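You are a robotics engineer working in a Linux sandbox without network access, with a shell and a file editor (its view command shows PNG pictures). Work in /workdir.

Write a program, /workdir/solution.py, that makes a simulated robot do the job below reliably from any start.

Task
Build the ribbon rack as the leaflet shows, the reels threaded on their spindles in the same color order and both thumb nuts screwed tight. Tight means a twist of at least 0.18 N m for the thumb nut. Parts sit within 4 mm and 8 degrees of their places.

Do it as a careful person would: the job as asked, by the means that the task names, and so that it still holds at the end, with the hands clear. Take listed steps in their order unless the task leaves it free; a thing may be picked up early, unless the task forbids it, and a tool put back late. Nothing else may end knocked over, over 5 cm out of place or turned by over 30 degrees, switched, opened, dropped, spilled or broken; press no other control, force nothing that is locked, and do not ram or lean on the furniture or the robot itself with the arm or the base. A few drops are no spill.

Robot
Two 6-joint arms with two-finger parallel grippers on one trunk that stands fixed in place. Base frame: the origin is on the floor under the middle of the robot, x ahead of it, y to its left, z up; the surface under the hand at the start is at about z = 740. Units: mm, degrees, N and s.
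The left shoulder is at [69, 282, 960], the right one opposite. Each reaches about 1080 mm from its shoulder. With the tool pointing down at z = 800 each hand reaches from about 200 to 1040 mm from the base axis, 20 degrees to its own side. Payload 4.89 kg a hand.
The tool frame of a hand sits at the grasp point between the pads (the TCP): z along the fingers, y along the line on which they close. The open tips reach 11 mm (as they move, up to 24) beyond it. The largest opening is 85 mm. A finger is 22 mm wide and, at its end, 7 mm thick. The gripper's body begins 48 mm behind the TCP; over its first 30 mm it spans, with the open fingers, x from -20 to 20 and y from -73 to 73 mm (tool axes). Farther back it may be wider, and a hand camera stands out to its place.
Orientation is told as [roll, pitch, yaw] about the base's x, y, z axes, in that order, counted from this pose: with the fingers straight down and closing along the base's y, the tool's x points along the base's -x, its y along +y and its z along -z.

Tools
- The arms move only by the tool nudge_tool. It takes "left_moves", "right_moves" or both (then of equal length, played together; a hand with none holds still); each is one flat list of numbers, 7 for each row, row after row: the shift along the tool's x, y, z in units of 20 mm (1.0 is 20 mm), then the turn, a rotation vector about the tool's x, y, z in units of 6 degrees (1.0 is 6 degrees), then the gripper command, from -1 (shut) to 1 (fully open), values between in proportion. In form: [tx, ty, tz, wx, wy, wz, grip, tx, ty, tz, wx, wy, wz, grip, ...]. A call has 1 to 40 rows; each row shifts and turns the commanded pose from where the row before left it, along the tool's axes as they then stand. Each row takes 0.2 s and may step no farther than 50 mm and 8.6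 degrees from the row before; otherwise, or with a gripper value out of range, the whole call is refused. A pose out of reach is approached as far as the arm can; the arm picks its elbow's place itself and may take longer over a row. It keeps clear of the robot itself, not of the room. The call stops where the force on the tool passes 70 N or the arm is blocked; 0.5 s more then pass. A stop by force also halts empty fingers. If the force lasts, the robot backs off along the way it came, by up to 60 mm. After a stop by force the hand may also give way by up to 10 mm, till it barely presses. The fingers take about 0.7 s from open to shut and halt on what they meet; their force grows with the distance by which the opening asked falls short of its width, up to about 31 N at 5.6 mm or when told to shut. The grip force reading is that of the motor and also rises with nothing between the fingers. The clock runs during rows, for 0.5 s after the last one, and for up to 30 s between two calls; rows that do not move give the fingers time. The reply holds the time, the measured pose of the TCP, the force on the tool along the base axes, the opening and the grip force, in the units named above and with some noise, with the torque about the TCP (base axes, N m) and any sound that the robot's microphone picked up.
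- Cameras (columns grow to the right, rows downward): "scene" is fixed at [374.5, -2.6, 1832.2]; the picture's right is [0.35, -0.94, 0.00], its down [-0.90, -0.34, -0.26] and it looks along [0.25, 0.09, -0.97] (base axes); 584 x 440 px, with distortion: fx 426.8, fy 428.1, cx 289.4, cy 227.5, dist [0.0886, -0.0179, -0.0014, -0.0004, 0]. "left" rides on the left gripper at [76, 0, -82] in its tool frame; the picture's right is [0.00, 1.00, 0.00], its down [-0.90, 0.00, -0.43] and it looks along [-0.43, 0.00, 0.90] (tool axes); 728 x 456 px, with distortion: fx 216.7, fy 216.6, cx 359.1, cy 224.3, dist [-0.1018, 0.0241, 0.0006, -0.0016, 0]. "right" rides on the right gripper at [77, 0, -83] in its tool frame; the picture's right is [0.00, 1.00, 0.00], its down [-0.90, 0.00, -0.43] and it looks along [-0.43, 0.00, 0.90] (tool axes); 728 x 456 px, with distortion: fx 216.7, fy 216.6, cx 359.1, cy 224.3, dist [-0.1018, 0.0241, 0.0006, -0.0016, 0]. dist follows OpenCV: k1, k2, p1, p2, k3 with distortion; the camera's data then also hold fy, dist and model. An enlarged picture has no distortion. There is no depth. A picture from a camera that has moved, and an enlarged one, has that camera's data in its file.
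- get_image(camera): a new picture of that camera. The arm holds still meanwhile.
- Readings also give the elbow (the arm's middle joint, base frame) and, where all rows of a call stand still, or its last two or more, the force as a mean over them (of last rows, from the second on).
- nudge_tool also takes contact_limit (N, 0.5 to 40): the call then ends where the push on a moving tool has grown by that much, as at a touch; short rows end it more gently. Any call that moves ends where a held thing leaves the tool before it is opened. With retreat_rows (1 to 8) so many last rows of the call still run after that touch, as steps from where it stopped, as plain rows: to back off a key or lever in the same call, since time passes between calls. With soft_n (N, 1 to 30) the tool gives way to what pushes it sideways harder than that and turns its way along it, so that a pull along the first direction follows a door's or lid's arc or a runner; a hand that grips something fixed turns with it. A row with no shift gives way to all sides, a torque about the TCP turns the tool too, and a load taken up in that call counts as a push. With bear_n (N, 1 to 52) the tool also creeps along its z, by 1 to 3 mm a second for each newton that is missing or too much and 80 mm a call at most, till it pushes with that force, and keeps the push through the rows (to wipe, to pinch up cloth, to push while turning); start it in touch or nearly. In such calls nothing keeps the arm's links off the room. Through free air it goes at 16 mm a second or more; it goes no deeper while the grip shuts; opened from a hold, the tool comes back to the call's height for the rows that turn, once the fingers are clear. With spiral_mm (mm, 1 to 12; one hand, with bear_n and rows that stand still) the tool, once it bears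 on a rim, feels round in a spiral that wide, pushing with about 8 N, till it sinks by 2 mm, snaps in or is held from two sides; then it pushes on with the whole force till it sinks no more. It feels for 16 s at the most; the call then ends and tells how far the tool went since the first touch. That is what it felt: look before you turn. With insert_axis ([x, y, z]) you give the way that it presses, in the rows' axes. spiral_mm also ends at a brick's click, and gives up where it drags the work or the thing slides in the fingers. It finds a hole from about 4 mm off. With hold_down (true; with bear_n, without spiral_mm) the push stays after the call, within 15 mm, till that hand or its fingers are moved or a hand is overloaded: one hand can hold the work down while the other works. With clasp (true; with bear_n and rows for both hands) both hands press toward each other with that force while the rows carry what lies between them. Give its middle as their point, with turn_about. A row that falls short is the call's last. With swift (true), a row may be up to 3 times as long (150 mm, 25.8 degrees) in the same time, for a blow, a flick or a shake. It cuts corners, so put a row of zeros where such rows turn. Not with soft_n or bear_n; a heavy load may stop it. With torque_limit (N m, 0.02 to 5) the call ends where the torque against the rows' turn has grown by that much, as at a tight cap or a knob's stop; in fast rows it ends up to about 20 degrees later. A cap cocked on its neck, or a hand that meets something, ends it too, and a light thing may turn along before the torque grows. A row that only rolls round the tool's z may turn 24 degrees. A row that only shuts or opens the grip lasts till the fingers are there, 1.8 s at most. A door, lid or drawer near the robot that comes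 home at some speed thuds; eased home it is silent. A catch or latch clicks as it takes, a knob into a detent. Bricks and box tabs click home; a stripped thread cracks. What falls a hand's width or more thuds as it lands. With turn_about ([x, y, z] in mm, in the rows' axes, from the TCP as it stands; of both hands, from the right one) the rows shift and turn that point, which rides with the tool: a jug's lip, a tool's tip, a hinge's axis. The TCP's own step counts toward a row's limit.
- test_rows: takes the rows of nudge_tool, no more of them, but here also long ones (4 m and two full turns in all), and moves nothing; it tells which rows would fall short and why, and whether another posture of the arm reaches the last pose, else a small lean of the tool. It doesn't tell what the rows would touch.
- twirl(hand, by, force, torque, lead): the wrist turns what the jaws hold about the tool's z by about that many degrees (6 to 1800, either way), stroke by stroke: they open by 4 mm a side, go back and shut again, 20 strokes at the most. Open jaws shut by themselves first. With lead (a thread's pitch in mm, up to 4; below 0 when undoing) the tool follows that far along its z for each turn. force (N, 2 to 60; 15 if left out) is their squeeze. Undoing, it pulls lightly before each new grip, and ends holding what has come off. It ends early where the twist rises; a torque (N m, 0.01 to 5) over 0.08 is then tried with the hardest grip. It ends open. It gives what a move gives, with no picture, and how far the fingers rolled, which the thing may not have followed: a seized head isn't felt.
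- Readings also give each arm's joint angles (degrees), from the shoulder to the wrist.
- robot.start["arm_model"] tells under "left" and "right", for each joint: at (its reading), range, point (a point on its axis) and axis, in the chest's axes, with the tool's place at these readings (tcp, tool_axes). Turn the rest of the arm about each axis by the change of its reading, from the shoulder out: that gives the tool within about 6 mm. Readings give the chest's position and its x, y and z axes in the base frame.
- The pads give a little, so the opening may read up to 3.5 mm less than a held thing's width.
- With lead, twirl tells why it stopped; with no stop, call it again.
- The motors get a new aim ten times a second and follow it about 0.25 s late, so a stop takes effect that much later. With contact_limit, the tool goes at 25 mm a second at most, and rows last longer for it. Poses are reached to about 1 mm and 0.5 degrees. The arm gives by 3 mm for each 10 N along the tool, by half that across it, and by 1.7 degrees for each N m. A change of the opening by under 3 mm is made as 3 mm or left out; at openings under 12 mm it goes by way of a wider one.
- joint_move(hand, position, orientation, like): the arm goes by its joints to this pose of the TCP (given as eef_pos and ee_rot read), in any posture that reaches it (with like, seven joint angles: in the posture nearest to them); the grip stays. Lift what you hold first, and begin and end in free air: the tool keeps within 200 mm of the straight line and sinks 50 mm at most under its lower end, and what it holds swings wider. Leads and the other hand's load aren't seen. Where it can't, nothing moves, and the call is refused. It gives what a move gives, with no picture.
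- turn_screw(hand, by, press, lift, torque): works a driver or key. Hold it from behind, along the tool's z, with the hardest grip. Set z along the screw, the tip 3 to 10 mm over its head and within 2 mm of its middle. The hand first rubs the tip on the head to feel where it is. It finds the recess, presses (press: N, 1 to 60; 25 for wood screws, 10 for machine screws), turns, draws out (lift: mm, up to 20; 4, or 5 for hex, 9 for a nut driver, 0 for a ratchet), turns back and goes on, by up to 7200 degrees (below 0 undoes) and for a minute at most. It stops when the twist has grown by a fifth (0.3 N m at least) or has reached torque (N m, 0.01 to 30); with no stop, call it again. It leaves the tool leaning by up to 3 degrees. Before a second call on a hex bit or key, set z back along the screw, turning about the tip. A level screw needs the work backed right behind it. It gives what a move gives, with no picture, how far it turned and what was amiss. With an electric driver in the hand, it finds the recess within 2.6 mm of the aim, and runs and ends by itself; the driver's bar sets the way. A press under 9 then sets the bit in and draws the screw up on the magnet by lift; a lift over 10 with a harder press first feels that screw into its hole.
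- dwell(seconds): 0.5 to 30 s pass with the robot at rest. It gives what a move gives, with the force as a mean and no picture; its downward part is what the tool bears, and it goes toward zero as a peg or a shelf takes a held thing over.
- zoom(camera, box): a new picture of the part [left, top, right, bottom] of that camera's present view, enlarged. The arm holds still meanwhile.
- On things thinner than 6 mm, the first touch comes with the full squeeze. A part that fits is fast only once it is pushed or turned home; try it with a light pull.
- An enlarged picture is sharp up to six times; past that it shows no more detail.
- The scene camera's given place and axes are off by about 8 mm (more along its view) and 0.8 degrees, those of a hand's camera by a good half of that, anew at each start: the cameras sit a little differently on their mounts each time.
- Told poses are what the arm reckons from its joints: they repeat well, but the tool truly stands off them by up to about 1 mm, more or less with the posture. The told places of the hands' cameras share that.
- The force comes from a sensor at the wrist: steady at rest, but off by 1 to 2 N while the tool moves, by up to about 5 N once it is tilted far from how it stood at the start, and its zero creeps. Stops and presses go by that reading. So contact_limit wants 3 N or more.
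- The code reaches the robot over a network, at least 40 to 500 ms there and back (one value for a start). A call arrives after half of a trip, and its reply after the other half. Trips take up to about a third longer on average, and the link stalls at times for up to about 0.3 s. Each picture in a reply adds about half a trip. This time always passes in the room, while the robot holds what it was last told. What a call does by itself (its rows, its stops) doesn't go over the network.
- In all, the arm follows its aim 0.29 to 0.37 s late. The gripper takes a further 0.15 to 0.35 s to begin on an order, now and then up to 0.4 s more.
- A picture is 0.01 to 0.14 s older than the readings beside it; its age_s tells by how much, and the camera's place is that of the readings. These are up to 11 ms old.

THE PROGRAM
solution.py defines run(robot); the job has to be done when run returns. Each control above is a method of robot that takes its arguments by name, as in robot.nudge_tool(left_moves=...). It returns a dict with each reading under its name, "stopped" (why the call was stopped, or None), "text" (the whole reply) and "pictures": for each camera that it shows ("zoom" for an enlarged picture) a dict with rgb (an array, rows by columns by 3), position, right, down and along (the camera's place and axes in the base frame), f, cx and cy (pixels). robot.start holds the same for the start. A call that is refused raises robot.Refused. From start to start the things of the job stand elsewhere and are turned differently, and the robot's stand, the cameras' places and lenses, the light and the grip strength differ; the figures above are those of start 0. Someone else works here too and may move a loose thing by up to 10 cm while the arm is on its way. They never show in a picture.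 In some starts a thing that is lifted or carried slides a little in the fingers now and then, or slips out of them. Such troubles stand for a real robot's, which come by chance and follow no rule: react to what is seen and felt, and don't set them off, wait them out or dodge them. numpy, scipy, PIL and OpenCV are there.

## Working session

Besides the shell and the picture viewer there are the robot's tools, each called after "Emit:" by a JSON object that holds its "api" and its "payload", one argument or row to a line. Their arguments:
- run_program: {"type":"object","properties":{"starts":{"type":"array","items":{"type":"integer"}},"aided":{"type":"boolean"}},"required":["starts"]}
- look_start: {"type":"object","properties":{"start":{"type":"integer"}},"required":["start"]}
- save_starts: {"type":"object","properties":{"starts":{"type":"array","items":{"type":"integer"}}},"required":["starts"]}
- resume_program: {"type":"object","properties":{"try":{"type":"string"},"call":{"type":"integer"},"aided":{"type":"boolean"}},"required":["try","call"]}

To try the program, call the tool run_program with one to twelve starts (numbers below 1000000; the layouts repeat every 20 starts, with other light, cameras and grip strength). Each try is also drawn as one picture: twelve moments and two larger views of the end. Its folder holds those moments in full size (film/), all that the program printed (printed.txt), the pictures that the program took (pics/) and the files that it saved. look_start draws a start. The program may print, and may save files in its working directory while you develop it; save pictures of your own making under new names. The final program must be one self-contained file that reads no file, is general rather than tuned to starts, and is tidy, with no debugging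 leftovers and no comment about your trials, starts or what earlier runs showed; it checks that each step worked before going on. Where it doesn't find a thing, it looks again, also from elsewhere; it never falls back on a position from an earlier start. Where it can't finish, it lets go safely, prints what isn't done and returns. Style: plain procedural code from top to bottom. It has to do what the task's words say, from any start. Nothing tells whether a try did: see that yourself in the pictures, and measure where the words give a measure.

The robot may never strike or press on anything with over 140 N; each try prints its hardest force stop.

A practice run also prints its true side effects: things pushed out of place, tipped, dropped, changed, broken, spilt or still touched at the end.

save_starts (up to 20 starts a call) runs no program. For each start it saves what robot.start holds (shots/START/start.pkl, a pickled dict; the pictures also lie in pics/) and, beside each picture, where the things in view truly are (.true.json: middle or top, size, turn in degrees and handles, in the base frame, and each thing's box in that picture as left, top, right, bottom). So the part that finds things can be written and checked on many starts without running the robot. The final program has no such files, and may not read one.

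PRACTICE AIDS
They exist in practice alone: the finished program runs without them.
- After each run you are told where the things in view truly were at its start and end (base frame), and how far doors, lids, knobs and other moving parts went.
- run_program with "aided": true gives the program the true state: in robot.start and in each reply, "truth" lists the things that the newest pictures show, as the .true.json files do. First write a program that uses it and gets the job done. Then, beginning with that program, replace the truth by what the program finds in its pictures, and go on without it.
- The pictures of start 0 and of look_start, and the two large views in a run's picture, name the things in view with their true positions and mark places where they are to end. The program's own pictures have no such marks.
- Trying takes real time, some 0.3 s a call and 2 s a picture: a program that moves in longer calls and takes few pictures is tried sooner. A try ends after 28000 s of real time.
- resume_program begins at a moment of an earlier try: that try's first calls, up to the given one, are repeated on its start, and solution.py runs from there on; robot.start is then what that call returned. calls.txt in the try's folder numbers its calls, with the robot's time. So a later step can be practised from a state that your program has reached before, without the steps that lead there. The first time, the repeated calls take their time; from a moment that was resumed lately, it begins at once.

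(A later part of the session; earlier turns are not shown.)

```bash
cd /workdir && cat src/20_shapes.py src/25_design.py
```

```text
# ---------------------------------------------------------------- the shapes of the kit's parts

def make_shape(boxes=(), rods=(), lines=(), rings=(), wires=(), spacing=2.0, round_about=None):
    """Solids (boxes: two corners; rods: axis, centre, radius, half length) and the edges that show on them
    (lines: two ends; rings: axis, centre, radius; wires, which show their flanks: two ends, radius)."""
    rods = [(axis, np.array(centre, float), radius, half) for axis, centre, radius, half in rods]
    flanked = [(centre - half * np.eye(3)[axis], centre + half * np.eye(3)[axis], radius)
               for axis, centre, radius, half in rods]
    return {"boxes": [(np.minimum(a, b).astype(float), np.maximum(a, b).astype(float)) for a, b in boxes],
            "rods": rods, "wires": flanked + list(wires),
            "lines": [(np.array(a, float), np.array(b, float)) for a, b in lines],
            "rings": [(axis, np.array(centre, float), radius) for axis, centre, radius in rings],
            "spacing": spacing, "free": np.array([True] * 3 + [axis != round_about for axis in range(3)])}


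def rectangle(x0, x1, y0, y1, z):
    corners = [(x0, y0, z), (x1, y0, z), (x1, y1, z), (x0, y1, z)]
    return list(zip(corners, corners[1:] + corners[:1]))


def uprights(x0, x1, y0, y1, z0, z1):
    return [((x, y, z0), (x, y, z1)) for x in (x0, x1) for y in (y0, y1)]


def gripper_shape(gap):
    """The gripper at this opening, in its tool frame."""
    half, tip = gap / 2, tip_depth(gap)
    boxes = [((-20, -40, -80), (20, 40, -48)), ((-40, -45, -240), (40, 45, -78))]
    for s in (-1, 1):
        boxes += [((-11, s * half, tip - 38), (11, s * (half + 7.5), tip - 1)),
                  ((-13, s * (half + 3), tip - 48), (13, s * (half + 16), tip - 22)),
                  ((-14, s * (half + 3), tip - 62), (14, s * (half + 30), tip - 38))]
        for k in np.linspace(0, 1, 4):
            y, z = 13 + k * (half - 5), -50 + k * (tip + 3)
            boxes.append(((-19.5, s * (y - 4), z - 10), (19.5, s * (y + 7), z + 7)))
    return make_shape(boxes)


def tip_depth(gap):
    """How far the fingertips reach beyond the TCP at this opening."""
    return -32.6 + np.sqrt(57.2 ** 2 - (gap / 2 - 5.4) ** 2)


def side_shape():
    """A slotted side, chamfered at its slots; the origin is on its top, under the stud."""
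    boxes = [((-57.8, -7.9, -72), (57.8, 7.9, -24))]
    lines = rectangle(-57.8, 57.8, -7.9, 7.9, -72) + uprights(-57.8, 57.8, -7.9, 7.9, -72, 0)
    for x0, x1 in ((-57.8, -41.3), (-30.6, 30.6), (41.3, 57.8)):
        top0, top1 = x0 + 2 * (x0 > -50), x1 - 2 * (x1 < 50)
        boxes += [((x0, -7.9, -25), (x1, 7.9, -2)), ((top0, -7.9, -3), (top1, 7.9, 0))]
        lines += rectangle(top0, top1, -7.9, 7.9, 0)
    for x0, x1 in ((-41.3, -30.6), (30.6, 41.3)):
        lines += rectangle(x0, x1, -7.9, 7.9, -2)[1::2] + uprights(x0, x1, -7.9, 7.9, -24, -2)
    return make_shape(boxes, [(2, (0, 0, 9), 2.9, 9)], lines)


def keeper_shape():
    """A keeper strip with its two feet; the origin is on its top, in the hole."""
    boxes = [((-57.9, -7.9, -9), (57.9, 7.9, 0))]
    lines = rectangle(-57.9, 57.9, -7.9, 7.9, 0) + rectangle(-57.9, 57.9, -7.9, 7.9, -9)
    lines += uprights(-57.9, 57.9, -7.9, 7.9, -9, 0)
    for x0, x1 in ((-40.5, -31.5), (31.5, 40.5)):
        boxes.append(((x0, -7, -15.5), (x1, 7, -8)))
        lines += rectangle(x0, x1, -7, 7, -15.5) + uprights(x0, x1, -7, 7, -15.5, -9)
    return make_shape(boxes, lines=lines, rings=[(2, (0, 0, 0), 3.6), (2, (0, 0, -9), 3.6)])


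def spindle_shape():
    """A spindle along x, with its collar in the middle and its tapered ends."""
    rods = [(0, (0, 0, 0), 4.5, 81), (0, (0, 0, 0), 8.9, 13)]
    rings = [(0, (s * x, 0, 0), radius) for s in (-1, 1) for x, radius in ((14, 8), (86, 2.4))]
    return make_shape(rods=rods, rings=rings, round_about=0)


def hoop_shape():
    """The guide hoop; the origin is in the middle of its bar, which runs along x."""
    angles = np.radians([0, 30, 60, 90])
    bend = np.stack([40 + 8 * np.sin(angles), 0 * angles, 8 * np.cos(angles) - 8], 1)
    wires = [(a * (s, 1, 1), b * (s, 1, 1), 3) for a, b in zip(bend, bend[1:]) for s in (-1, 1)]
    rods = [(0, (0, 0, 0), 3, 40), (2, (-48, 0, -29), 3, 21), (2, (48, 0, -29), 3, 21)]
    return make_shape(rods=rods, wires=wires, spacing=1.5)


def reel_shape():
    """A reel; the origin is in the middle of one face."""
    rings = [(2, (0, 0, z), radius) for z in (0, -22) for radius in (6, 15, 25, 28)]
    return make_shape(rods=[(2, (0, 0, -11), 27.2, 11)], rings=rings, spacing=3.0, round_about=2)


def nut_shape():
    """A thumb nut; the origin is in the middle of its top, and its boss is underneath."""
    rings = [(2, (0, 0, z), radius) for z, radius in ((0, 3.8), (0, 12.4), (-9.4, 12.8), (-13.8, 7), (-14, 3.8))]
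    return make_shape(rods=[(2, (0, 0, -5), 12.7, 4.5), (2, (0, 0, -7), 6.9, 6.8)], rings=rings, spacing=1.2,
                      round_about=2)


def base_shape():
    """The base; the origin is in the middle of its top, and the hoop's holes lie toward -x."""
    lines = rectangle(-87.5, 87.5, -98, 98, 0)
    for s in (-1, 1):
        lines += rectangle(-45.1, 72.1, s * 60.5, s * 77.5, 0)
    return make_shape([((-87.5, -98, -22), (87.5, 98, 0))], lines=lines,
                      rings=[(2, (-72.5, s * 48, 0), 3.6) for s in (-1, 1)], spacing=2.0)


SHAPES = {"base": base_shape(), "side": side_shape(), "spindle": spindle_shape(), "reel": reel_shape(),
          "keeper": keeper_shape(), "nut": nut_shape(), "hoop": hoop_shape(),
          "stud": make_shape(rods=[(2, (0, 0, 13.5), 2.9, 4)], rings=[(2, (0, 0, 18), 2.5)], spacing=0.7, round_about=2)}

# The leaflet: the colours on each spindle from left to right.
COLOUR_ORDER = {"back": ("blue", "purple", "pink", "black"), "front": ("red", "orange", "yellow", "green")}

# Each ribbon's red, green and blue as shares of its reel's white.
RIBBONS = {"blue": (0.34, 0.55, 0.91), "purple": (0.57, 0.41, 0.79), "pink": (0.99, 0.71, 0.87),
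           "black": (0.27, 0.27, 0.30), "red": (0.83, 0.32, 0.33), "orange": (0.99, 0.69, 0.33),
           "yellow": (1.00, 0.94, 0.39), "green": (0.39, 0.73, 0.47)}

# Places in the base's frame, and in a side's frame.
SIDE_PLACES = {"left": shift(13.5, 69, 54), "right": shift(13.5, -69, 54)}
SPINDLE_PLACES = {"back": frame((49.5, 0, 34.5), (0, 0, 90)), "front": frame((-22.5, 0, 34.5), (0, 0, 90))}
HOOP_PLACE = frame((-72.5, 0, 32), (0, 0, 90))
KEEPER_PLACE = shift(z=9)
NUT_PLACE = shift(z=23)

# The turns after which a long part and a round one look the same.
EITHER_WAY = [np.eye(4), spin(z=180)]
ANY_WAY = [spin(z=yaw) for yaw in range(0, 360, 15)]

# How a part is gripped, by the turn about its x that the hand comes from (0: from its top):
# its width, the opening that goes round it, and where the fingertips go.
GRIPS = {"side": {0: (16, 30, (0, 0, -32)), -90: (72, 83, (48, -6, -36))},
         "keeper": {0: (16, 25, (0, 0, -8)), -90: (15.5, 26, (39, -6, -7.7)), 180: (16, 26, (26, 0, -1.5))},
         "hoop": {0: (6, 20, (0, 0, -8)), -90: (6, 20, (31, -2.5, 0))},
         "nut": {0: (26, 35, (0, 0, -9)), 180: (26, 35, (0, 0, -1.5))},
         "spindle": {0: (18, 30, (0, 0, -12))}, "reel": {0: (56, 67, (0, 0, -16))}}

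# How a part may rest, the usual way first: its attitude, the height over the mat at which its outline is
# sought, the band of heights that this outline spans, and the turns to try.
ALL_ROUND, HALF_ROUND = range(0, 360, 4), range(0, 180, 4)
STANCES = {
    "reel": [(np.eye(4), 22, 1.5, [0]), (shift(y=-11) @ spin(x=90), 28, 30, range(0, 180, 8))],
    "nut": [(np.eye(4), 14, 1.5, [0]), (shift(z=-9.4) @ spin(x=180), 9.4, 1.5, [0]),
            (shift(y=-7) @ spin(x=90), 13, 15, range(0, 180, 10))],
    "side": [(np.eye(4), 72, 1.5, HALF_ROUND), (shift(0, -36, -8) @ spin(x=90), 16, 1.5, ALL_ROUND)],
    "spindle": [(np.eye(4), 17, 1.5, range(0, 180, 2)), (np.eye(4), 9, 1.5, range(0, 180, 2))],
    "hoop": [(np.eye(4), 50, 1.5, range(0, 180, 3)), (shift(y=-25) @ spin(x=90), 3, 1.5, ALL_ROUND)],
    "keeper": [(np.eye(4), 15.5, 1.5, HALF_ROUND), (shift(0, -8, -8) @ spin(x=90), 16, 1.5, ALL_ROUND),
               (shift(z=-9) @ spin(x=180), 9, 1.5, HALF_ROUND)],
}

# How unsure the shifts and turns of a resting part are, if it is level and if it may lean on something.
LEVEL, LEANING = (3, 3, 0.4, 0.3, 0.3, 2), (3, 3, 4, 6, 5, 2)

# The holders that the sides, the spindles and the hoop come in, in these parts' frames.
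HOLDERS = {"side": make_shape([((-42, -15, -72), (42, 15, -59))]),
           "spindle": make_shape([((s * 49, -14, -17), (s * 61, 14, 3)) for s in (-1, 1)]),
           "hoop": make_shape([((-63, -11, -50), (63, 11, -33))])}

# The twist (N m) to which the thumb nuts are screwed down, and how many setbacks in a row end the job.
TIGHTENING = 0.25
PATIENCE = 7

# How far to the right of the base's middle a forearm may go without nearing the wall.
ELBOW_ROOM = 570

# Where to look for parts, from the base's middle: at first with each hand, and then for a part that is missing.
FIRST_SPOTS = {"right": [(-90, 0), (-90, -200), (-90, -400), (110, -310)], "left": [(-90, 200), (-90, 380)]}
SEARCH_SPOTS = [(x, y) for x in (-90, 110, -200) for y in (-400, -200, 0, 200, 400)] + [(0, 520)]
```

```bash
cd /workdir && cat src/30_vision.py src/35_search.py
```

```text
# ---------------------------------------------------------------- fitting shapes to pictures

def project(view, points):
    """Pixels of base-frame points."""
    p = apply(inverse(view["pose"]), points)
    xy = p[..., :2] / np.maximum(p[..., 2:], 1.0)
    x, y = np.clip(xy[..., 0], -3, 3), np.clip(xy[..., 1], -3, 3)
    k1, k2, p1, p2 = view["dist"][:4]
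    r2 = x * x + y * y
    radial = 1 + k1 * r2 + k2 * r2 * r2
    u = x * radial + 2 * p1 * x * y + p2 * (r2 + 2 * x * x)
    v = y * radial + p1 * (r2 + 2 * y * y) + 2 * p2 * x * y
    return np.stack([view["cx"] + view["f"] * u, view["cy"] + view["fy"] * v], -1)


def in_picture(view, pixels, margin):
    height, width = view["image"].shape[:2]
    return np.all((pixels >= margin) & (pixels < np.array([width, height]) - 1 - margin), axis=-1)


def sample(view, pixels):
    """Colours at an array (rows, columns, 2) of pixels."""
    return cv2.remap(view["image"], pixels.astype(np.float32), None, cv2.INTER_LINEAR,
                     borderMode=cv2.BORDER_REPLICATE)


def hidden(shape, points, eye, grow):
    """Which of the points the shape, grown by so much, hides from the eye (all in the shape's frame)."""
    ray = eye - points
    ray[np.abs(ray) < 1e-6] = 1e-6
    result = np.zeros(len(points), bool)
    for low, high in shape["boxes"]:
        a, b = (low - grow - points) / ray, (high + grow - points) / ray
        result |= np.maximum(np.minimum(a, b).max(1), 0) < np.minimum(np.maximum(a, b).min(1), 1)
    for axis, centre, radius, half in shape["rods"]:
        across = np.arange(3) != axis
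        p, d = (points - centre)[:, across], ray[:, across]
        dd, pd = (d * d).sum(1), (p * d).sum(1)
        root = np.sqrt(np.maximum(pd * pd - dd * ((p * p).sum(1) - (radius + grow) ** 2), 0))
        a, b = [(centre[axis] + s * (half + grow) - points[:, axis]) / ray[:, axis] for s in (-1, 1)]
        enter = np.max([(-pd - root) / dd, np.minimum(a, b), np.zeros(len(p))], axis=0)
        leave = np.min([(-pd + root) / dd, np.maximum(a, b), np.ones(len(p))], axis=0)
        result |= enter < leave
    return result


def outline(shape, eye, spacing):
    """Points and directions along the edges that the shape shows to the eye, in the shape's frame."""
    lines = list(shape["lines"])
    for a, b, radius in shape["wires"]:
        along = unit(b - a)
        toward = eye - a - along * (along @ (eye - a))
        cosine = radius / max(np.linalg.norm(toward), 1.05 * radius)
        for side in (-1, 1):
            flank = radius * (cosine * unit(toward) + side * np.sqrt(1 - cosine ** 2) * np.cross(along, unit(toward)))
            lines.append((a + flank, b + flank))
    points, directions = [], []
    for a, b in lines:
        count = max(2, int(3 * np.linalg.norm(b - a) ** 0.6 / spacing))
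        points.append(a + np.outer((np.arange(count) + 1) / (count + 1), b - a))
        directions.append(np.tile(unit(b - a), (count, 1)))
    for axis, centre, radius in shape["rings"]:
        angle = np.linspace(0, 2 * np.pi, max(16, int(2 * np.pi * radius / spacing)), endpoint=False)
        u, v = np.eye(3)[(axis + 1) % 3], np.eye(3)[(axis + 2) % 3]
        points.append(centre + radius * (np.outer(np.cos(angle), u) + np.outer(np.sin(angle), v)))
        directions.append(np.outer(-np.sin(angle), u) + np.outer(np.cos(angle), v))
    points, directions = np.vstack(points), np.vstack(directions)
    seen = ~hidden(shape, points, eye, -0.15)
    return points[seen], directions[seen]


def behind(view, points, blockers, grow):
    """Which base-frame points the camera's own gripper or the blockers (shape, pose) hide."""
    result = np.zeros(len(points), bool)
    for shape, pose in list(blockers) + view["blockers"]:
        back = inverse(pose)
        result |= hidden(shape, apply(back, points), apply(back, view["pose"][:3, 3]), grow)
    return result


def find_edges(view, shape, pose, reach, blockers=()):
    """For points on the shape's outline, the strongest picture edges within reach (mm) across it."""
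    eye = apply(inverse(pose), view["pose"][:3, 3])
    points, directions = outline(shape, eye, shape["spacing"])
    pixels = project(view, apply(pose, points))
    tangent = project(view, apply(pose, points + 0.1 * directions)) - pixels
    scale = view["f"] / np.maximum(apply(inverse(view["pose"]) @ pose, points)[:, 2], 1.0)
    usable = in_picture(view, pixels, 3) & (np.linalg.norm(tangent, axis=1) > 0.025 * scale) & (scale < 40)
    usable &= ~behind(view, apply(pose, points), blockers, 0.8)
    if not usable.any():
        return None
    points, pixels, tangent, scale = points[usable], pixels[usable], unit(tangent[usable]), scale[usable]
    normal = tangent[:, ::-1] * [1, -1]
    span = np.ceil(reach * np.median(scale)) + 2
    steps = np.arange(-span, span + 0.1, 0.5)
    across = pixels[:, None] + steps[:, None] * normal[:, None]
    profile = sum(sample(view, across + k * tangent[:, None]) for k in (-1.2, 0, 1.2)) / 3
    slope = np.linalg.norm(profile[:, 2:] - profile[:, :-2], axis=2)
    slope /= 0.4 + profile[:, 1:-1].max(2) / 160
    before, middle, after = slope[:, :-2], slope[:, 1:-1], slope[:, 2:]
    peak = np.where((middle > before) & (middle >= after) & (middle > 3.5), middle, 0)
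    offset = steps[2:-2] + 0.25 * (after - before) / np.maximum(2 * middle - before - after, 1e-6)
    best = np.argsort(-peak, axis=1)[:, :4]
    peak, offset = np.take_along_axis(peak, best, 1), np.take_along_axis(offset, best, 1)
    offset[peak <= 0.2 * peak[:, :1]] = 1e4
    return {"points": points, "pixels": pixels, "normal": normal, "offset": offset, "scale": scale}


def edge_errors(edges, view, pose):
    """How far (mm) each outline point lies from each of its picture edges."""
    moved = ((project(view, apply(pose, edges["points"])) - edges["pixels"]) * edges["normal"]).sum(1)
    return (moved[:, None] - edges["offset"]) / edges["scale"][:, None]


def nearest(errors):
    return np.take_along_axis(errors, np.abs(errors).argmin(1)[:, None], 1)[:, 0]


def solve(arrange, spread, reach, blockers=(), finest=0.5):
    """Finds the numbers q for which shapes fit their views best; arrange(q) lists (view, shape, pose).

    spread tells how far from zero each number is expected. Returns q and, for each entry of the list,
    which of its outline points lie on picture edges."""
    q = np.zeros(len(spread))
    for stage in (reach, max(reach / 2, 2 * finest), 2 * finest):
        scene = arrange(q)
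        found = [find_edges(view, shape, pose, stage,
                            list(blockers) + [other[1:] for other in scene if other[0] is view and other[2] is not pose])
                 for view, shape, pose in scene]
        if sum(len(edges["points"]) for edges in found if edges) < 20:
            return q, [np.zeros(1, bool)] * len(scene)

        def errors_at(numbers):
            return np.vstack([edge_errors(edges, view, pose)
                              for edges, (view, _, pose) in zip(found, arrange(numbers)) if edges])

        errors = errors_at(q)
        slopes = np.stack([(errors_at(q + step) - errors)[:, 0] / 0.01 for step in 0.01 * np.eye(len(q))], 1)
        step = np.zeros(len(q))
        if stage == reach:
            step = best_jump(errors, slopes, np.array(spread), reach)
        for width in np.geomspace(max(stage / 2, finest), max(stage / 5, finest), 6):
            error = nearest(errors + (slopes @ step)[:, None])
            weight = np.maximum(1 - (error / width) ** 2, 0) ** 2 / width ** 2
            prior = 1 / np.square(spread)
            step -= np.linalg.solve(slopes.T @ (weight[:, None] * slopes) + np.diag(prior),
                                    slopes.T @ (weight * error) + prior * (q + step))
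        q = q + step
    return q, [np.abs(nearest(edge_errors(edges, view, pose))) < np.maximum(finest, 0.8 / edges["scale"])
               if edges else np.zeros(0, bool) for edges, (view, _, pose) in zip(found, arrange(q))]


def best_jump(errors, slopes, spread, reach):
    """A coarse search for the step that brings the most outline points onto picture edges."""
    random = np.random.default_rng(0)
    pick = random.permutation(len(errors))[:200]
    errors, slopes = errors[pick], slopes[pick]
    size = np.minimum(spread, 0.5 * reach / np.maximum(np.abs(slopes).max(0), 1e-6))
    best = np.zeros((1, len(spread)))
    for narrow in (1.0, 0.5, 0.25):
        trials = np.vstack([best, np.repeat(best, 400 // len(best), 0)])
        trials[len(best):] += narrow * size * random.normal(size=trials[len(best):].shape)
        miss = np.abs(errors + (trials @ slopes.T)[:, :, None]).min(2)
        score = np.exp(-(miss / (0.25 * reach * narrow)) ** 2).mean(1) - 0.003 * ((trials / spread) ** 2).sum(1)
        best = trials[np.argsort(-score)[:8]]
    return best[0]


def fit(views, shape, pose, spread, reach=4.0, blockers=()):
    """Refines a pose; spread: how unsure its shifts (mm) and turns (degrees) are, along the shape's axes.

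    Returns the pose and the share of the outline that fits."""
    free = np.flatnonzero(spread * shape["free"])

    def moved(q):
        six = np.zeros(6)
        six[free] = q
        return pose @ frame(six[:3], six[3:])

    q, hits = solve(lambda q: [(view, shape, moved(q)) for view in views], np.array(spread, float)[free],
                    reach, blockers)
    return moved(q), np.concatenate(hits).mean()


# ---------------------------------------------------------------- searching a picture for a shape

GRID = 1.25


def tint(view, colour):
    """How much redder than green, and greener than blue, a colour is than the mat."""
    return -np.diff(np.log(colour + 5) - world["mat colour"][view["hand"]], axis=-1)


def plan_view(view, height, centre, size, brass):
    """The picture laid flat at this height; returns its edges (or those along brass) and its corner's place."""
    count = 4 * int(size / GRID / 2)
    corner = np.array([centre[0] - count * GRID / 2, centre[1] - count * GRID / 2, height])
    rows, columns = np.mgrid[:count, :count]
    points = corner + GRID * np.stack([columns, rows, 0 * rows], -1)
    pixels = project(view, points)
    coarse = points[::4, ::4].reshape(-1, 3)
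    clear = ~behind(view, coarse, (), 3.0) & (apply(inverse(view["pose"]), coarse)[:, 2] > 20)
    clear = np.kron(clear.reshape(count // 4, -1), np.ones((4, 4))) * in_picture(view, pixels, 2)
    colours = sample(view, pixels)
    if brass:
        clear *= np.clip(5 * cv2.dilate(tint(view, colours)[..., 1], np.ones((5, 5))) - 1.6, 0, 1)
    flat = np.log(colours + 25)
    slope = cv2.Sobel(flat, -1, 1, 0, scale=1 / 8) + 1j * cv2.Sobel(flat, -1, 0, 1, scale=1 / 8)
    doubled = (slope ** 2).sum(2)
    edges = doubled / (np.abs(doubled) + 0.035 ** 2) * clear
    return [part.astype(np.float32) for part in (edges.real, edges.imag)], corner


def search(view, shape, stance, height, centre, size, yaws, band=1.5):
    """The best places (score, pose) for the shape as the stance turns it, by its edges within a band at this height."""
    edges, corner = plan_view(view, height, centre, size, shape is SHAPES["hoop"])
    eye = view["pose"][:3, 3] - (*centre[:2], height) if band > 2 else np.array([0.01, 0.02, 3000])
    scores = []
    for yaw in yaws:
        pose = spin(z=yaw) @ stance
        points, directions = outline(shape, apply(inverse(pose), eye), 1.0)
        points, ahead = apply(pose, points), apply(pose, points + directions)
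        near = np.abs(points[:, 2]) < band
        points, ahead = ((eye + (p[near] - eye) * eye[2] / (eye[2] - p[near, 2:])) @ [1, 1j, 0] for p in (points, ahead))
        level = np.abs(ahead - points) > 0.5
        cells, directions = np.rint(points[level] / GRID), (ahead - points)[level]
        half = int(np.abs(cells).max()) + 1
        stencil = np.zeros((2 * half + 1, 2 * half + 1), complex)
        np.add.at(stencil, (cells.imag.astype(int) + half, cells.real.astype(int) + half),
                  -(directions / np.abs(directions)) ** 2 / len(cells))
        scores.append(sum(cv2.filter2D(field, -1, part.astype(np.float32), borderType=cv2.BORDER_CONSTANT)
                          for field, part in zip(edges, (stencil.real, stencil.imag))))
    best, which = np.max(scores, 0), np.argmax(scores, 0)
    rows, columns = np.nonzero((best == cv2.dilate(best, np.ones((17, 17)))) & (best > 0.25))
    order = np.argsort(-best[rows, columns])[:80]
    return [(best[r, c], frame(corner + GRID * np.array([c, r, 0]), (0, 0, yaws[which[r, c]])) @ stance)
            for r, c in zip(rows[order], columns[order])]


def colour_at(view, pose, points):
    """The median colour at these points of a thing, or None if they are out of sight."""
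    points = apply(pose, points)
    pixels = project(view, points)
    seen = in_picture(view, pixels, 1) & ~behind(view, points, (), 1.0)
    return np.median(sample(view, pixels[seen][None])[0], 0) if seen.any() else None


def circle(radius, z=0.0):
    angle = np.linspace(0, 2 * np.pi, 36, endpoint=False)
    return np.stack([radius * np.cos(angle), radius * np.sin(angle), z + 0 * angle], 1)
```

```bash
cd /workdir && cat src/40_motion.py
```

```text
# ---------------------------------------------------------------- the robot

HANDS = ("left", "right")
OTHER = {"left": "right", "right": "left"}
SIGN = {"left": 1, "right": -1}
world = {}


class Setback(Exception):
    """A step went wrong and can be tried again."""


def command(name, **arguments):
    """Calls one of the robot's controls and keeps its readings."""
    try:
        reply = getattr(world["robot"], name)(**arguments)
    except world["robot"].Refused as refusal:
        raise Setback(f"{name} was refused: {refusal}")
    if "left_eef_pos" in reply:
        world["reading"] = reply
    return reply


def read_pose(hand):
    pose = frame(world["reading"][hand + "_eef_pos"])
    pose[:3, :3] = Rotation.from_euler("xyz", world["reading"][hand + "_ee_rot"], degrees=True).as_matrix()
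    return pose @ spin(y=180)


def read_gap(hand):
    return world["reading"][hand + "_finger_gap"]


def arm_state(hand, pose):
    """For a tool pose: the arm's heading, its forearm's end from the shoulder, the tool's lean and its roll."""
    wrist = apply(pose, (0, 0, -242)) - world["shoulder"][hand]
    heading = np.arctan2(wrist[1], wrist[0]) + SIGN[hand] * np.arcsin(min(1, 134 / np.hypot(*wrist[:2])))
    normal = np.array([-np.sin(heading), np.cos(heading), 0])
    forearm = wrist - 100 * unit(np.cross(pose[:3, 2], normal))
    lean = turned_onto((0, 0, -1), pose[:3, 2])
    roll = (yaw_of(inverse(lean) @ pose @ spin(y=180)) - np.degrees(heading) + 180) % 360 - 180
    return np.degrees(heading), forearm - normal * (forearm @ normal), turn_of(lean), roll


def stretch(hand, pose):
    return np.linalg.norm(arm_state(hand, pose)[1])


def wrist_roll(hand, pose):
    return abs(arm_state(hand, pose)[3])


def reachable(hand, *poses):
    """Whether the arm gets to all these poses, with its forearm clear of the wall on the right."""
    return all(230 < np.linalg.norm(forearm) < 808 and abs(roll) < 160
               and world["shoulder"][hand][1] + forearm[1] > world["fence"]
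               for _, forearm, _, roll in (arm_state(hand, pose) for pose in poses))


def between(hand, start, end, step, turn, ease):
    """Poses along a straight line; the wrist rolls the way round that its joint allows."""
    (heading0, _, lean0, roll0), (heading1, _, lean1, roll1) = arm_state(hand, start), arm_state(hand, end)
    yaw0, yaw1 = heading0 + roll0, heading1 + roll1
    count = max(distance(start, end) / step, np.hypot(yaw1 - yaw0, np.linalg.norm(lean1 - lean0)) / turn, 1)
    ramp = 2 if ease else 0
    count = int(np.ceil(count - 1e-6)) + ramp
    speeds = np.minimum(np.minimum(np.arange(count), np.arange(count)[::-1]) + 1, ramp + 1)
    return [frame((1 - k) * start[:3, 3] + k * end[:3, 3], (1 - k) * lean0 + k * lean1)
            @ hand_pose((0, 0, 0), (1 - k) * yaw0 + k * yaw1) for k in np.cumsum(speeds) / speeds.sum()]


def lose(hand):
    """Notes that the hand's part has fallen, and where to look for it first."""
    part, world["held"][hand] = world["held"][hand], None
    below = (read_pose(hand) @ part["grip"])[:2, 3] - part["pose"][:2, 3]
    world["things"].append(dict(part, pose=shift(*below) @ part["pose"], views=[], score=1.0))
    raise Setback(f"the {part['kind']} slipped out of the {hand} hand")


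def lag(hand):
    """How far the hand is from its commanded pose, with a degree counted as 3 mm."""
    error = inverse(world["aim"][hand]) @ read_pose(hand)
    return max(np.linalg.norm(error[:3, 3]), 3 * np.linalg.norm(turn_of(error)))


def play(hand, poses, **options):
    """Sends the hand through these poses, one a row. Returns why it was stopped, or None."""
    for first in range(0, len(poses), 40):
        rows = []
        for pose in poses[first:first + 40]:
            step = inverse(world["aim"][hand]) @ pose
            rows += [*step[:3, 3] / 20, *turn_of(step) / 6, world["opening"][hand] / 42.5 - 1]
            world["aim"][hand] = pose
        stopped = command("nudge_tool", **{hand + "_moves": [float(x) for x in rows]}, **options)["stopped"]
        if stopped or "bear_n" in options:
            # A touch or a push changes the commanded position, but not the commanded attitude.
            world["aim"][hand] = frame((read_pose(hand) - pose)[:3, 3]) @ pose
            if not options or lag(hand) > 5:
                world["aim"][hand] = read_pose(hand)
        for holder, part in world["held"].items():
            if part and read_gap(holder) < max(part["gap"] - 5, part["gap"] / 3):
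                lose(holder)
        if stopped:
            return stopped
    return None


def move(hand, *waypoints, step=40.0, turn=8.2, slack=5.0):
    """Moves through free air by way of these poses; the rows' drift is made up where it exceeds the slack."""
    poses = [world["aim"][hand]]
    for waypoint in waypoints:
        poses += between(hand, poses[-1], waypoint, step, turn, ease=True)
    stopped = play(hand, poses[1:] + poses[-1:])
    if not stopped and lag(hand) > slack:
        force = np.linalg.norm(command("dwell", seconds=1.0)[hand + "_ft_force"])
        if lag(hand) > 15 or (lag(hand) > slack and force > 8):
            stopped = "it fell short"
        elif lag(hand) > slack:
            world["aim"][hand] = read_pose(hand)
            stopped = play(hand, between(hand, world["aim"][hand], poses[-1], 10, 4, ease=True))
    if stopped:
        raise Setback(f"the {hand} hand did not get there: {stopped}")


def at_height(hand, pose, z):
    """The pose raised to this height, and drawn toward the shoulder as far as the arm's reach asks."""
    inward = unit((world["shoulder"][hand] - pose[:3, 3]) * [1, 1, 0])
    raised = [frame(k * inward + (0, 0, z - pose[2, 3])) @ pose for k in range(0, 100, 5)]
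    return next((pose for pose in raised if stretch(hand, pose) < 810), raised[0])


def travel(hand, goal, height, step=40.0):
    """Moves up to this height at least, across, and down to the goal."""
    start = world["aim"][hand]
    waypoints = [at_height(hand, start, height)] if start[2, 3] < height - 1 else []
    waypoints += [at_height(hand, goal, height)] if goal[2, 3] < height - 1 else []
    move(hand, *waypoints, goal, step=step, slack=2.5)


def feel(hand, goal, limit, step=4.0):
    """Moves straight to the goal, but stops at a touch. Returns how far it still is from the goal."""
    stopped = play(hand, between(hand, world["aim"][hand], goal, step, 2, ease=False), contact_limit=limit)
    return max(distance(read_pose(hand), goal), 0.01) if stopped else 0.0


def set_opening(hand, opening):
    world["opening"][hand] = float(np.clip(opening, 0, 85))
    play(hand, [world["aim"][hand]])


# ---------------------------------------------------------------- the hands' cameras

def take_picture(hand, box=None):
    """A view from the hand's camera, enlarged to the box if there is one."""
    if box is None:
        picture = command("get_image", camera=hand)["pictures"][hand]
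    else:
        picture = command("zoom", camera=hand, box=[int(x) for x in box])["pictures"]["zoom"]
    return make_view(hand, picture)


def make_view(hand, picture):
    """A picture with its camera's calibrated pose, and the tool's pose as the camera's place tells it."""
    told = frame(picture["position"])
    told[:3, :3] = Rotation.from_matrix(np.stack([picture[k] for k in ("right", "down", "along")], 1)).as_matrix()
    mounts = world["mounts"][hand]
    mounts.append(inverse(read_pose(hand)) @ told)
    world["mount"][hand] = frame(np.median([m[:3, 3] for m in mounts], 0), np.median([turn_of(m) for m in mounts], 0))
    tool = told @ inverse(world["mount"][hand])
    return {"image": cv2.GaussianBlur(picture["rgb"].astype(np.float32), (0, 0), 0.7),
            "pose": told @ world["correction"][hand], "tool": tool, "hand": hand,
            "f": picture["f"], "fy": picture.get("fy", picture["f"]), "cx": picture["cx"], "cy": picture["cy"],
            "dist": picture.get("dist", np.zeros(5)), "blockers": [(gripper_shape(read_gap(hand)), tool)]}


def close_up(hand, points, margin):
    """An enlarged view that shows these base-frame points and a margin (mm) around them."""
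    lens = dict(world["lens"][hand], pose=read_pose(hand) @ world["mount"][hand] @ world["correction"][hand])
    height, width = lens["image"].shape[:2]
    around = (np.reshape(points, (-1, 1, 3)) + margin * np.vstack([np.eye(3), -np.eye(3)])).reshape(-1, 3)
    pixels = np.clip(project(lens, around), 0, (width, height))
    half = np.array([width, height]) * np.clip((np.ptp(pixels, axis=0) / (width, height)).max(), 1 / 6, 0.8) / 2
    middle = np.clip((pixels.min(0) + pixels.max(0)) / 2, half, (width, height) - half)
    return take_picture(hand, [*(middle - half), *(middle + half)])


def looking_at(point, away, yaw=0.0, pitch=0.0, slant=10.0):
    """The tool pose from which the camera sees the point from that far, at a slant from the tool's direction."""
    turned = hand_pose((0, 0, 0), yaw, pitch)
    sight = np.array([-np.sin(np.radians(slant)), 0, np.cos(np.radians(slant))])
    return frame(point) @ turned @ inverse(frame(world["mount"]["left"][:3, 3] + away * sight))


def begin(robot):
    world.clear()
    start = robot.start
    world.update(robot=robot, reading=start, mount={}, fence=-np.inf, mounts={hand: [] for hand in HANDS},
                 correction={hand: np.eye(4) for hand in HANDS})
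    world["aim"] = {hand: read_pose(hand) for hand in HANDS}
    world["opening"] = {hand: 85.0 for hand in HANDS}
    world["shoulder"] = {hand: np.add(start["chest position"], start["arm_model"][hand]["point"][0]) for hand in HANDS}
    world["lens"] = {hand: make_view(hand, start["pictures"][hand]) for hand in HANDS}
```

```bash
cd /workdir && cat src/50_survey.py
```

```text
# ---------------------------------------------------------------- finding the things

def leanings(hand, point):
    """Ever larger turns about the point, that bring a hand over it toward its shoulder or off the wall."""
    outward = unit((point - world["shoulder"][hand]) * [1, 1, 0])
    return [about(point, lean * np.cross(way, (0, 0, 1))) for lean in range(0, 56, 4)
            for way in (outward, (0, -1, 0), unit(outward - (0, 1, 0)))]


def viewpoint(hand, point, away, yaw=0.0, pitch=0.0, slant=10.0, tilt=(0, 0, 0)):
    """A pose over all the things to look at the point from; it leans as far as the arm's reach asks."""
    for leaning in leanings(hand, point):
        for more in range(0, 200, 10):
            pose = leaning @ about(point, tilt) @ looking_at(point, away + more, yaw, pitch, slant)
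            if pose[2, 3] > world["mat"] + 130:
                if reachable(hand, pose):
                    return pose
                break
    raise Setback(f"the {hand} hand cannot look at {np.round(point)}")


def park(hand):
    """Takes the hand out of the other one's way."""
    goal = hand_pose((430, SIGN[hand] * 390, world["mat"] + 240))
    if distance(world["aim"][hand], goal) > 5:
        travel(hand, goal, world["mat"] + 170)


def spot_base():
    """The rough pose of the base, from the first pictures or else from new ones."""
    views = list(world["lens"].values())
    for place in (None, (650, 100), (650, -150), (500, 0), (800, 0), (650, 350), (650, -400)):
        if place:
            hand = "left" if place[1] >= 0 else "right"
            park(OTHER[hand])
            travel(hand, viewpoint(hand, (*place, world["mat"]), 400), world["mat"] + 240)
            views = [take_picture(hand)]
        yaws = np.arange(-180, 180, 2) if place else np.arange(-20, 21, 2)
        found = [hit for view in views for hit in search(
            view, SHAPES["base"], np.eye(4), world["mat"] + 22, view["tool"][:2, 3] + (80, 0), 400, yaws)]
        score, pose = max(found, key=lambda hit: hit[0], default=(0, None))
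        if score > (0.5 if place else 0.58):
            return pose
    raise Setback("the base is nowhere to be seen")


def calibrate(hand, base):
    """Finds how the hand's camera truly sits, from views of the base. Returns the base's pose."""
    shape = SHAPES["base"]
    corners = [a for a, b in shape["lines"][:4]]
    world["correction"][hand] = np.eye(4)
    views, seen = [], []
    for away, yaw, pitch in ((330, 0, 8), (230, 0, -22), (240, -80, 20), (225, 0, 12), (240, 80, 20), (235, 80, -15)):
        travel(hand, viewpoint(hand, base[:3, 3], away, SIGN[hand] * yaw, pitch), base[2, 3] + 120)
        view = close_up(hand, apply(base, corners), 20)
        hits = search(view, shape, np.eye(4), base[2, 3], base[:2, 3], 180, yaw_of(base) + np.arange(-4, 5))
        if hits:
            pose, share = fit([view], shape, hits[0][1], (4, 4, 8, 0.5, 0.5, 1), 8)
            pose, share = fit([view], shape, pose, (2, 2, 2, 0.5, 0.5, 0.5), 3)
            if share > 0.7:
                views.append(view)
                seen.append(pose)
    if len(views) < 5:
        raise Setback(f"the {hand} camera did not see the base well")

    def arrange(q):
        pose = base @ frame(q[6:9], (0, 0, q[9]))
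        return [(view, shape, view["pose"] @ inverse(view["pose"] @ frame(q[:3], q[3:6])) @ pose) for view in views]

    def misfit(q):
        return np.ravel([apply(entry[2], corners) - apply(fitted, corners) for entry, fitted in zip(arrange(q), seen)])

    rough = least_squares(misfit, np.zeros(10)).x
    fine, hits = solve(lambda q: arrange(rough + q), [2, 2, 3, 0.4, 0.4, 0.4, 2, 2, 2, 0.5], 3)
    if np.concatenate(hits).mean() < 0.8:
        raise Setback(f"the views of the {hand} camera do not agree")
    q = rough + fine
    world["correction"][hand] = frame(q[:3], q[3:6])
    return base @ frame(q[6:9], (0, 0, q[9]))


def gap_to(shape, pose, points):
    """The distance from the nearest of the points to the shape's solids (below zero inside)."""
    points = apply(inverse(pose), points)
    beyond = [np.maximum(low - points, points - high) for low, high in shape["boxes"]]
    for axis, centre, radius, half in shape["rods"]:
        offset = points - centre
        beyond.append(np.stack([np.linalg.norm(np.delete(offset, axis, 1), axis=1) - radius,
                                np.abs(offset[:, axis]) - half], 1))
    return min((np.linalg.norm(np.maximum(b, 0), axis=1) + np.minimum(b.max(1), 0)).min() for b in beyond)


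def core_points(shape):
    """A few points well inside the shape's solids."""
    points = [low + k * (high - low) for low, high in shape["boxes"] for k in (0.3, 0.5, 0.7)]
    for axis, centre, radius, half in shape["rods"]:
        size = np.where(np.arange(3) == axis, half, radius)
        points += [centre + 0.6 * size * way for way in np.vstack([np.eye(3), -np.eye(3)])]
    return np.array(points)


def hull_points(shape):
    """The corners of boxes round the shape's solids."""
    boxes = list(shape["boxes"])
    for axis, centre, radius, half in shape["rods"] + [(*ring, 0) for ring in shape["rings"]]:
        size = np.where(np.arange(3) == axis, half, radius)
        boxes.append((centre - size, centre + size))
    return np.array([np.where(corner, low, high) for low, high in boxes for corner in np.ndindex(2, 2, 2)])


def rack_parts():
    """Shapes and poses of the base and of what is built onto it."""
    return [piece for kind, place, reels in [("base", np.eye(4), {}), *world["built"].values()]
            for piece in pieces(kind, world["base"] @ place, reels)]


def pieces(kind, pose, reels):
    """Shapes and poses of a part and of the reels (colour: the x of its middle) that hang on it."""
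    return [(SHAPES[kind], pose)] + [(SHAPES["reel"], shift(z=-1.5) @ pose @ shift(x + 11) @ spin(y=90))
                                     for x in reels.values()]


def held_parts(*hands):
    """Shapes and poses of what these hands hold."""
    return [piece for hand, part in world["held"].items() if part and hand in hands
            for piece in pieces(part["kind"], read_pose(hand) @ part["grip"], part["reels"])]


def ribbon_misfit(views, pose):
    """How far a reel's ring is from each ribbon colour, by the light it takes from the reel's least glaring white."""
    seen = [(colour_at(view, pose, circle(10.5)), colour_at(view, pose, circle(20))) for view in views]
    seen = [pair for pair in seen if pair[0] is not None and pair[1] is not None]
    if not seen or pose[2, 2] < 0.6:
        return None
    white, ring = min(seen, key=lambda pair: max(pair[0].max(), 235))
    taken = 1 - (ring + 1) / (white + 1)
    return {name: np.hypot(np.linalg.norm(unit(taken) - unit(1 - np.array(colour))),
                           0.4 * (np.linalg.norm(taken) - np.linalg.norm(1 - np.array(colour))))
            for name, colour in RIBBONS.items()}


def looks_like(kind, view, pose):
    """Whether the colours at this pose suit such a part."""
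    along = np.linspace(-1, 1, 9)[:, None] * [1, 0, 0]
    body = core_points(SHAPES[kind])
    probes = {"reel": (circle(10.5), circle(20)), "nut": (circle(8), circle(0.8)),
              "spindle": (np.vstack([30 * along + (50, 0, 0), 30 * along - (50, 0, 0)]), 10 * along)}
    first, second = (colour_at(view, pose, points) for points in probes.get(kind, (body, body)))
    if first is None or second is None:
        return False
    red, yellow = tint(view, first)
    if kind == "reel" and pose[2, 2] < 0.5:
        before, ribbon, after = (colour_at(view, shift(z=26) @ pose, 5 * along + (x, 0, -11)) for x in (-42, 0, 42))
        return all(beside is not None and np.abs(np.log((beside + 8) / (ribbon + 8))).max() > 0.25
                   for beside in (before, after)) if ribbon is not None else False
    if kind == "reel":
        return (first / (second + 1)).max() > 1.06
    if kind == "nut":
        return red + yellow > 0.7 or (pose[2, 2] > 0.5 and first.sum() > 1.1 * second.sum())
    if kind == "spindle":
        return first[1] > 1.15 * second[1] and tint(view, second).sum() > 0.25
    if kind == "keeper":
        return red > 0.1 and red > 0.7 * yellow
    return red + yellow > (0.55 if kind == "hoop" else 0.15)


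def shows_face(view, pose):
    """Whether the view shows a reel's face at this pose: a white ring all round inside a coloured one."""
    facing = unit(apply(inverse(pose), view["pose"][:3, 3]) + (0, 0, 11))[2]
    white, ring = (sample(view, project(view, apply(pose, circle(radius, -22 * (facing < 0))))[None])[0].min(1)
                   for radius in (10.5, 20))
    return abs(facing) > 0.25 and np.percentile(white, 25) > 1.08 * np.percentile(ring, 75)


def over_mat(view, points):
    """The share of these points under which the view shows the mat's colour."""
    colours = sample(view, project(view, points * [1, 1, 0] + [0, 0, world["mat"]])[None])[0]
    return np.mean(tint(view, colours).sum(1) < 0.15)


def in_own_axes(attitude, spread):
    """Turns a spread along some axes into one along the axes of a thing that has this attitude among them."""
    return np.sqrt(np.square(np.reshape(spread, (2, 3))) @ attitude[:3, :3] ** 2).ravel()


def settle(views, shape, pose, blockers):
    """Fits a shape that rests on the mat, on the table beside it or on something else, level or leaning."""
    hull = apply(pose, hull_points(shape)) - pose[:3, 3]
    on_mat = over_mat(views[0], pose[:3, 3] + hull + 9 * unit(hull * [1, 1, 0])) > 0.8
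    sight = unit(pose[:3, 3] - views[0]["pose"][:3, 3])
    trials = [(0, LEVEL, 0)] + [(8, LEVEL, 0.02), (4, LEANING, 0.07)] * (not on_mat)
    best = (0, None, 0, None)
    for sink, spread, doubt in trials + [(-3, LEANING, 0.1), (-12, LEANING, 0.1)]:
        if best[0] < (0.88 if sink > 0 or len(views) > 1 else 0.7) - doubt:
            spread = in_own_axes(spin(z=-yaw_of(pose)) @ pose, spread)
            fitted, share = fit(views, shape, frame(sight * sink / -sight[2]) @ pose, spread, 4, blockers)
            best = max(best, (share - doubt, fitted, share, spread), key=lambda trial: trial[0])
    return best[1:]


def candidates(view, kind, stance, floor, centre, size):
    """The likeliest places (score, pose) of such a part in this stance on a floor, within the square."""
    attitude, height, band, yaws = stance
    shape, rack = SHAPES[kind], rack_parts()
    count = 1 if band < 2 else int(np.ceil(size / 60))
    steps = (2 * np.arange(count) + 1 - count) * size / count
    hits = [hit for x in steps for y in steps for hit in search(
        view, shape, attitude, floor + height, centre[:2] + (x, y), size / count + 30 * (count > 1), yaws, band)]
    hits = [(score, pose) for score, pose in sorted(hits, key=lambda hit: -hit[0])
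            if score > 0.4 and looks_like(kind, view, pose)
            and all(gap_to(*part, apply(pose, core_points(shape))) > -2 for part in rack)
            and (floor == world["mat"] or gap_to(*rack[0], pose[None, :3, 3] * [1, 1, 0] + (0, 0, floor)) < 10)]
    return [hit for hit in hits if hit[0] > 0.6 * hits[0][0]][:8 if kind == "reel" and band < 2 else 4]


def detect(views, kind, centre, size, as_delivered=False):
    """The things of this kind that the views show within the square around the centre, the surest first."""
    view, base, found = views[0], world["base"][:3, 3], []
    areas = [(world["mat"], centre, size)]
    if not as_delivered and np.abs(centre[:2] - base[:2]).max() < size + 80:
        areas.append((base[2], centre, size) if size < 130 else (base[2], base, 130))
    for stance in STANCES[kind][:1 if as_delivered else None]:
        for score, pose in (hit for area in areas for hit in candidates(view, kind, stance, *area)):
            pose, share, spread = settle(views, SHAPES[kind], pose, rack_parts())
            faced = kind == "reel" and any(shows_face(each, pose) for each in views)
            share += 0.12 * faced
            if share > 0.5 and (faced or kind != "reel" or pose[2, 2] > 0.6):
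                slant = np.hypot(*unit(pose[:3, 3] - view["pose"][:3, 3])[:2])
                found.append({"kind": kind, "pose": pose, "spread": spread, "share": share, "reels": {},
                              "score": (score + 3 * share) / 4 - 0.1 * slant, "views": views[:2 * len(views) - 2],
                              "misfit": ribbon_misfit(views, pose) if kind == "reel" else None})
    return sorted(found, key=lambda thing: -thing["score"])


def overlap(thing, other):
    return any(gap_to(SHAPES[a["kind"]], a["pose"], apply(b["pose"], core_points(SHAPES[b["kind"]]))) < 2
               for a, b in ((thing, other), (other, thing)))


def remember(found):
    """Adds things to those that lie about; of two in one place, the surer one stays."""
    kept = []
    for thing in sorted(world["things"] + found, key=lambda thing: -thing["score"]):
        if thing["score"] > 0.5 and not any(overlap(thing, other) for other in kept):
            kept.append(thing)
    world["things"] = kept


def survey(hand, spot, kinds, as_delivered=False):
    """Looks down on this spot (from the base's middle) for things of these kinds."""
    point = world["base"][:3, 3] + (*spot, -22)
    make_room(hand, point)
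    travel(hand, viewpoint(hand, point, 320, 0, 10), world["mat"] + 150)
    view = take_picture(hand)
    remember([thing for kind in kinds for thing in detect([view], kind, point + (-30, 0, 0), 250, as_delivered)])


def make_room(hand, point):
    """Sends the other hand aside if it is near the point."""
    other = OTHER[hand]
    pose = world["aim"][other]
    short = 290 - SIGN[other] * (pose[1, 3] - point[1])
    if short > 0 and not world["held"][other]:
        park(other)
        pose = world["aim"][other]
        short = 290 - SIGN[other] * (pose[1, 3] - point[1])
    if short > 0:
        move(other, shift(y=SIGN[other] * short) @ pose, step=30)


def on_rim(thing):
    return thing["kind"] in ("reel", "nut") and abs(thing["pose"][2, 2]) < 0.6


def middle_of(thing):
    return apply(thing["pose"], hull_points(SHAPES[thing["kind"]]).mean(0))


def likeliest(kind, colour, tried):
    """The known thing that most likely is the part asked for, or None; places tried three times are left out."""
    things = [thing for thing in world["things"] if thing["kind"] == kind
              and np.sum(np.linalg.norm(tried - middle_of(thing), axis=1) < 20) < 3]
    if colour:
        lying = [thing for thing in things if thing["misfit"]]
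        wanted = [name for name in RIBBONS if name not in world["threaded"]]
        costs = np.array([[thing["misfit"][name] - thing["score"] for name in wanted] for thing in lying])
        pairs = zip(*linear_sum_assignment(costs.reshape(len(lying), len(wanted))))
        matched = [lying[i] for i, j in pairs if wanted[j] == colour]
        sure = [thing for thing in matched if thing["misfit"][colour] < min(thing["misfit"].values()) + 0.08]
        things = sure or [thing for thing in things if not thing["misfit"]] + [
            thing for thing in matched if not thing["views"]]
    return max(things, key=lambda thing: thing["score"] - 0.1 * on_rim(thing), default=None)


def forget(thing):
    world["things"] = [other for other in world["things"] if other is not thing]


def examine(hand, thing):
    """A close look at a thing, from above and from across it. Returns it as it is, or None if it is not there."""
    kind, along = thing["kind"], thing["pose"][:3, 0]
    hull = apply(thing["pose"], hull_points(SHAPES[kind]))
    point, size = hull.mean(0), np.ptp(hull, axis=0).max()
    heading = arm_state(hand, hand_pose(point))[0]
    inward = np.sign(np.cross(along, (0, 0, 1)) @ (np.array([0, 0.5 * world["shoulder"][hand][1], 0]) - point))
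    forget(thing)
    make_room(hand, point)
    views = []
    for tilt in (28 * inward * along, (0, 0, 0)):
        travel(hand, viewpoint(hand, point, 140 + 0.5 * size, heading, 8, 5, tilt), world["mat"] + 135)
        views.insert(0, close_up(hand, hull, 18))
    found = [other for other in detect(views, kind, point, 25 + 0.5 * size) if other["share"] > 0.72]
    found = [other for other in found if np.linalg.norm((middle_of(other) - point)[:2]) < 22][:1]
    if not found or on_rim(found[0]) and abs(found[0]["pose"][:3, 0] @ along) < 0.7:
        remember(found or detect([take_picture(hand)], kind, point, 150))
        return None
    world["things"] = [other for other in world["things"] if not overlap(other, found[0])] + found
    return found[0]


def room_at(points, spared):
    """The distance from these points to the nearest thing but the spared one."""
    parts = [(SHAPES[thing["kind"]], thing["pose"]) for thing in world["things"]
             if thing is not spared and thing["score"] > 0.65] + world["holders"] + rack_parts()
    return min([gap_to(*part, points) for part in parts if np.linalg.norm(part[1][:3, 3] - points[0]) < 300], default=99)


def tip_over(hand, thing):
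    """Lays a reel or a nut that stands on its rim down, toward the side with room, and its top up if it can."""
    radius, middle = hull_points(SHAPES[thing["kind"]])[:, 0].max(), middle_of(thing)
    down = -unit(thing["pose"][:3, 2] * [1, 1, 0])
    way = max((down, -down), key=lambda way: min(room_at(middle + np.outer([1.5 * radius, -25], way), thing), 20)
              + (5 * way @ down if thing["kind"] == "nut" else -0.1 * abs(middle[0] + 30 * way[0] - world["base"][0, 3])))
    tip = middle + (0, 0, 0.6 * radius)
    poses = [leaning @ hand_pose(tip + (0, 0, tip_depth(0)), yaw_of(thing["pose"]) + yaw)
             for leaning in leanings(hand, tip) for yaw in (0, 180)]
    pose = next((pose for pose in poses if wrist_roll(hand, pose) < 100 and reachable(hand, shift(z=40) @ pose)), None)
    if pose is None:
        raise Setback(f"the {thing['kind']} is out of the {hand} hand's reach")
    before = frame(-(0.3 * radius + 15) * way) @ pose
    world["opening"][hand] = 0
    travel(hand, shift(z=25) @ before, world["mat"] + 135)
    if not feel(hand, before, 5):
        feel(hand, frame(0.4 * radius * way) @ pose, 8)
    move(hand, shift(z=40) @ world["aim"][hand], step=20)
    world["opening"][hand] = 85
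    thing.update(pose=frame(middle + 1.4 * radius * way - (0, 0, 5)), views=[])


def locate(kind, colour, choose_hand):
    """Finds a part that lies ready to be gripped, and looks at it closely. Returns the hand that looked and it."""
    tried = np.zeros((0, 3))
    for spot in [None, *SEARCH_SPOTS]:
        if spot:
            on_left = spot[1] > -60 and not world["held"]["left"]
            survey("left" if on_left else "right", spot, [kind])
        for _ in range(3 if spot else 5):
            thing = likeliest(kind, colour, tried)
            if not thing:
                break
            before, tried = tried, np.vstack([tried, middle_of(thing)])
            hand = choose_hand(middle_of(thing))
            thing = examine(hand, thing)
            if thing and on_rim(thing):
                tip_over(hand, thing)
            elif thing and (not colour or thing is likeliest(kind, colour, before)):
                return hand, thing
    raise Setback(f"no {colour + ' ' if colour else ''}{kind} was found")


def find_base(hand, yaw=0.0):
    """Measures the base anew, from above, with whatever the hand holds."""
    shape = SHAPES["base"]
    corners = [a for a, b in shape["lines"][:4]]
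    for attempt in range(3):
        base = world["base"]
        point = apply(base, (-10, 0, 0))
        make_room(hand, point)
        pose = viewpoint(hand, point, 265, yaw_of(base) + yaw, 0, 2 if world["held"][hand] else 10)
        travel(hand, pose, world["mat"] + 185, step=30)
        view = close_up(hand, apply(base, corners), 12)
        blockers = rack_parts()[1:] + held_parts(hand)
        base, share = fit([view], shape, base, (2, 2, 0.7, 0, 0, 0.7), 5, blockers)
        if share > 0.72:
            world["base"] = base
            return view
        hits = search(take_picture(hand), shape, np.eye(4), base[2, 3], base[:2, 3], 290,
                      yaw_of(base) + np.arange(-60, 61, 2))
        if hits:
            world["base"] = hits[0][1]
    raise Setback("the base cannot be made out")
```

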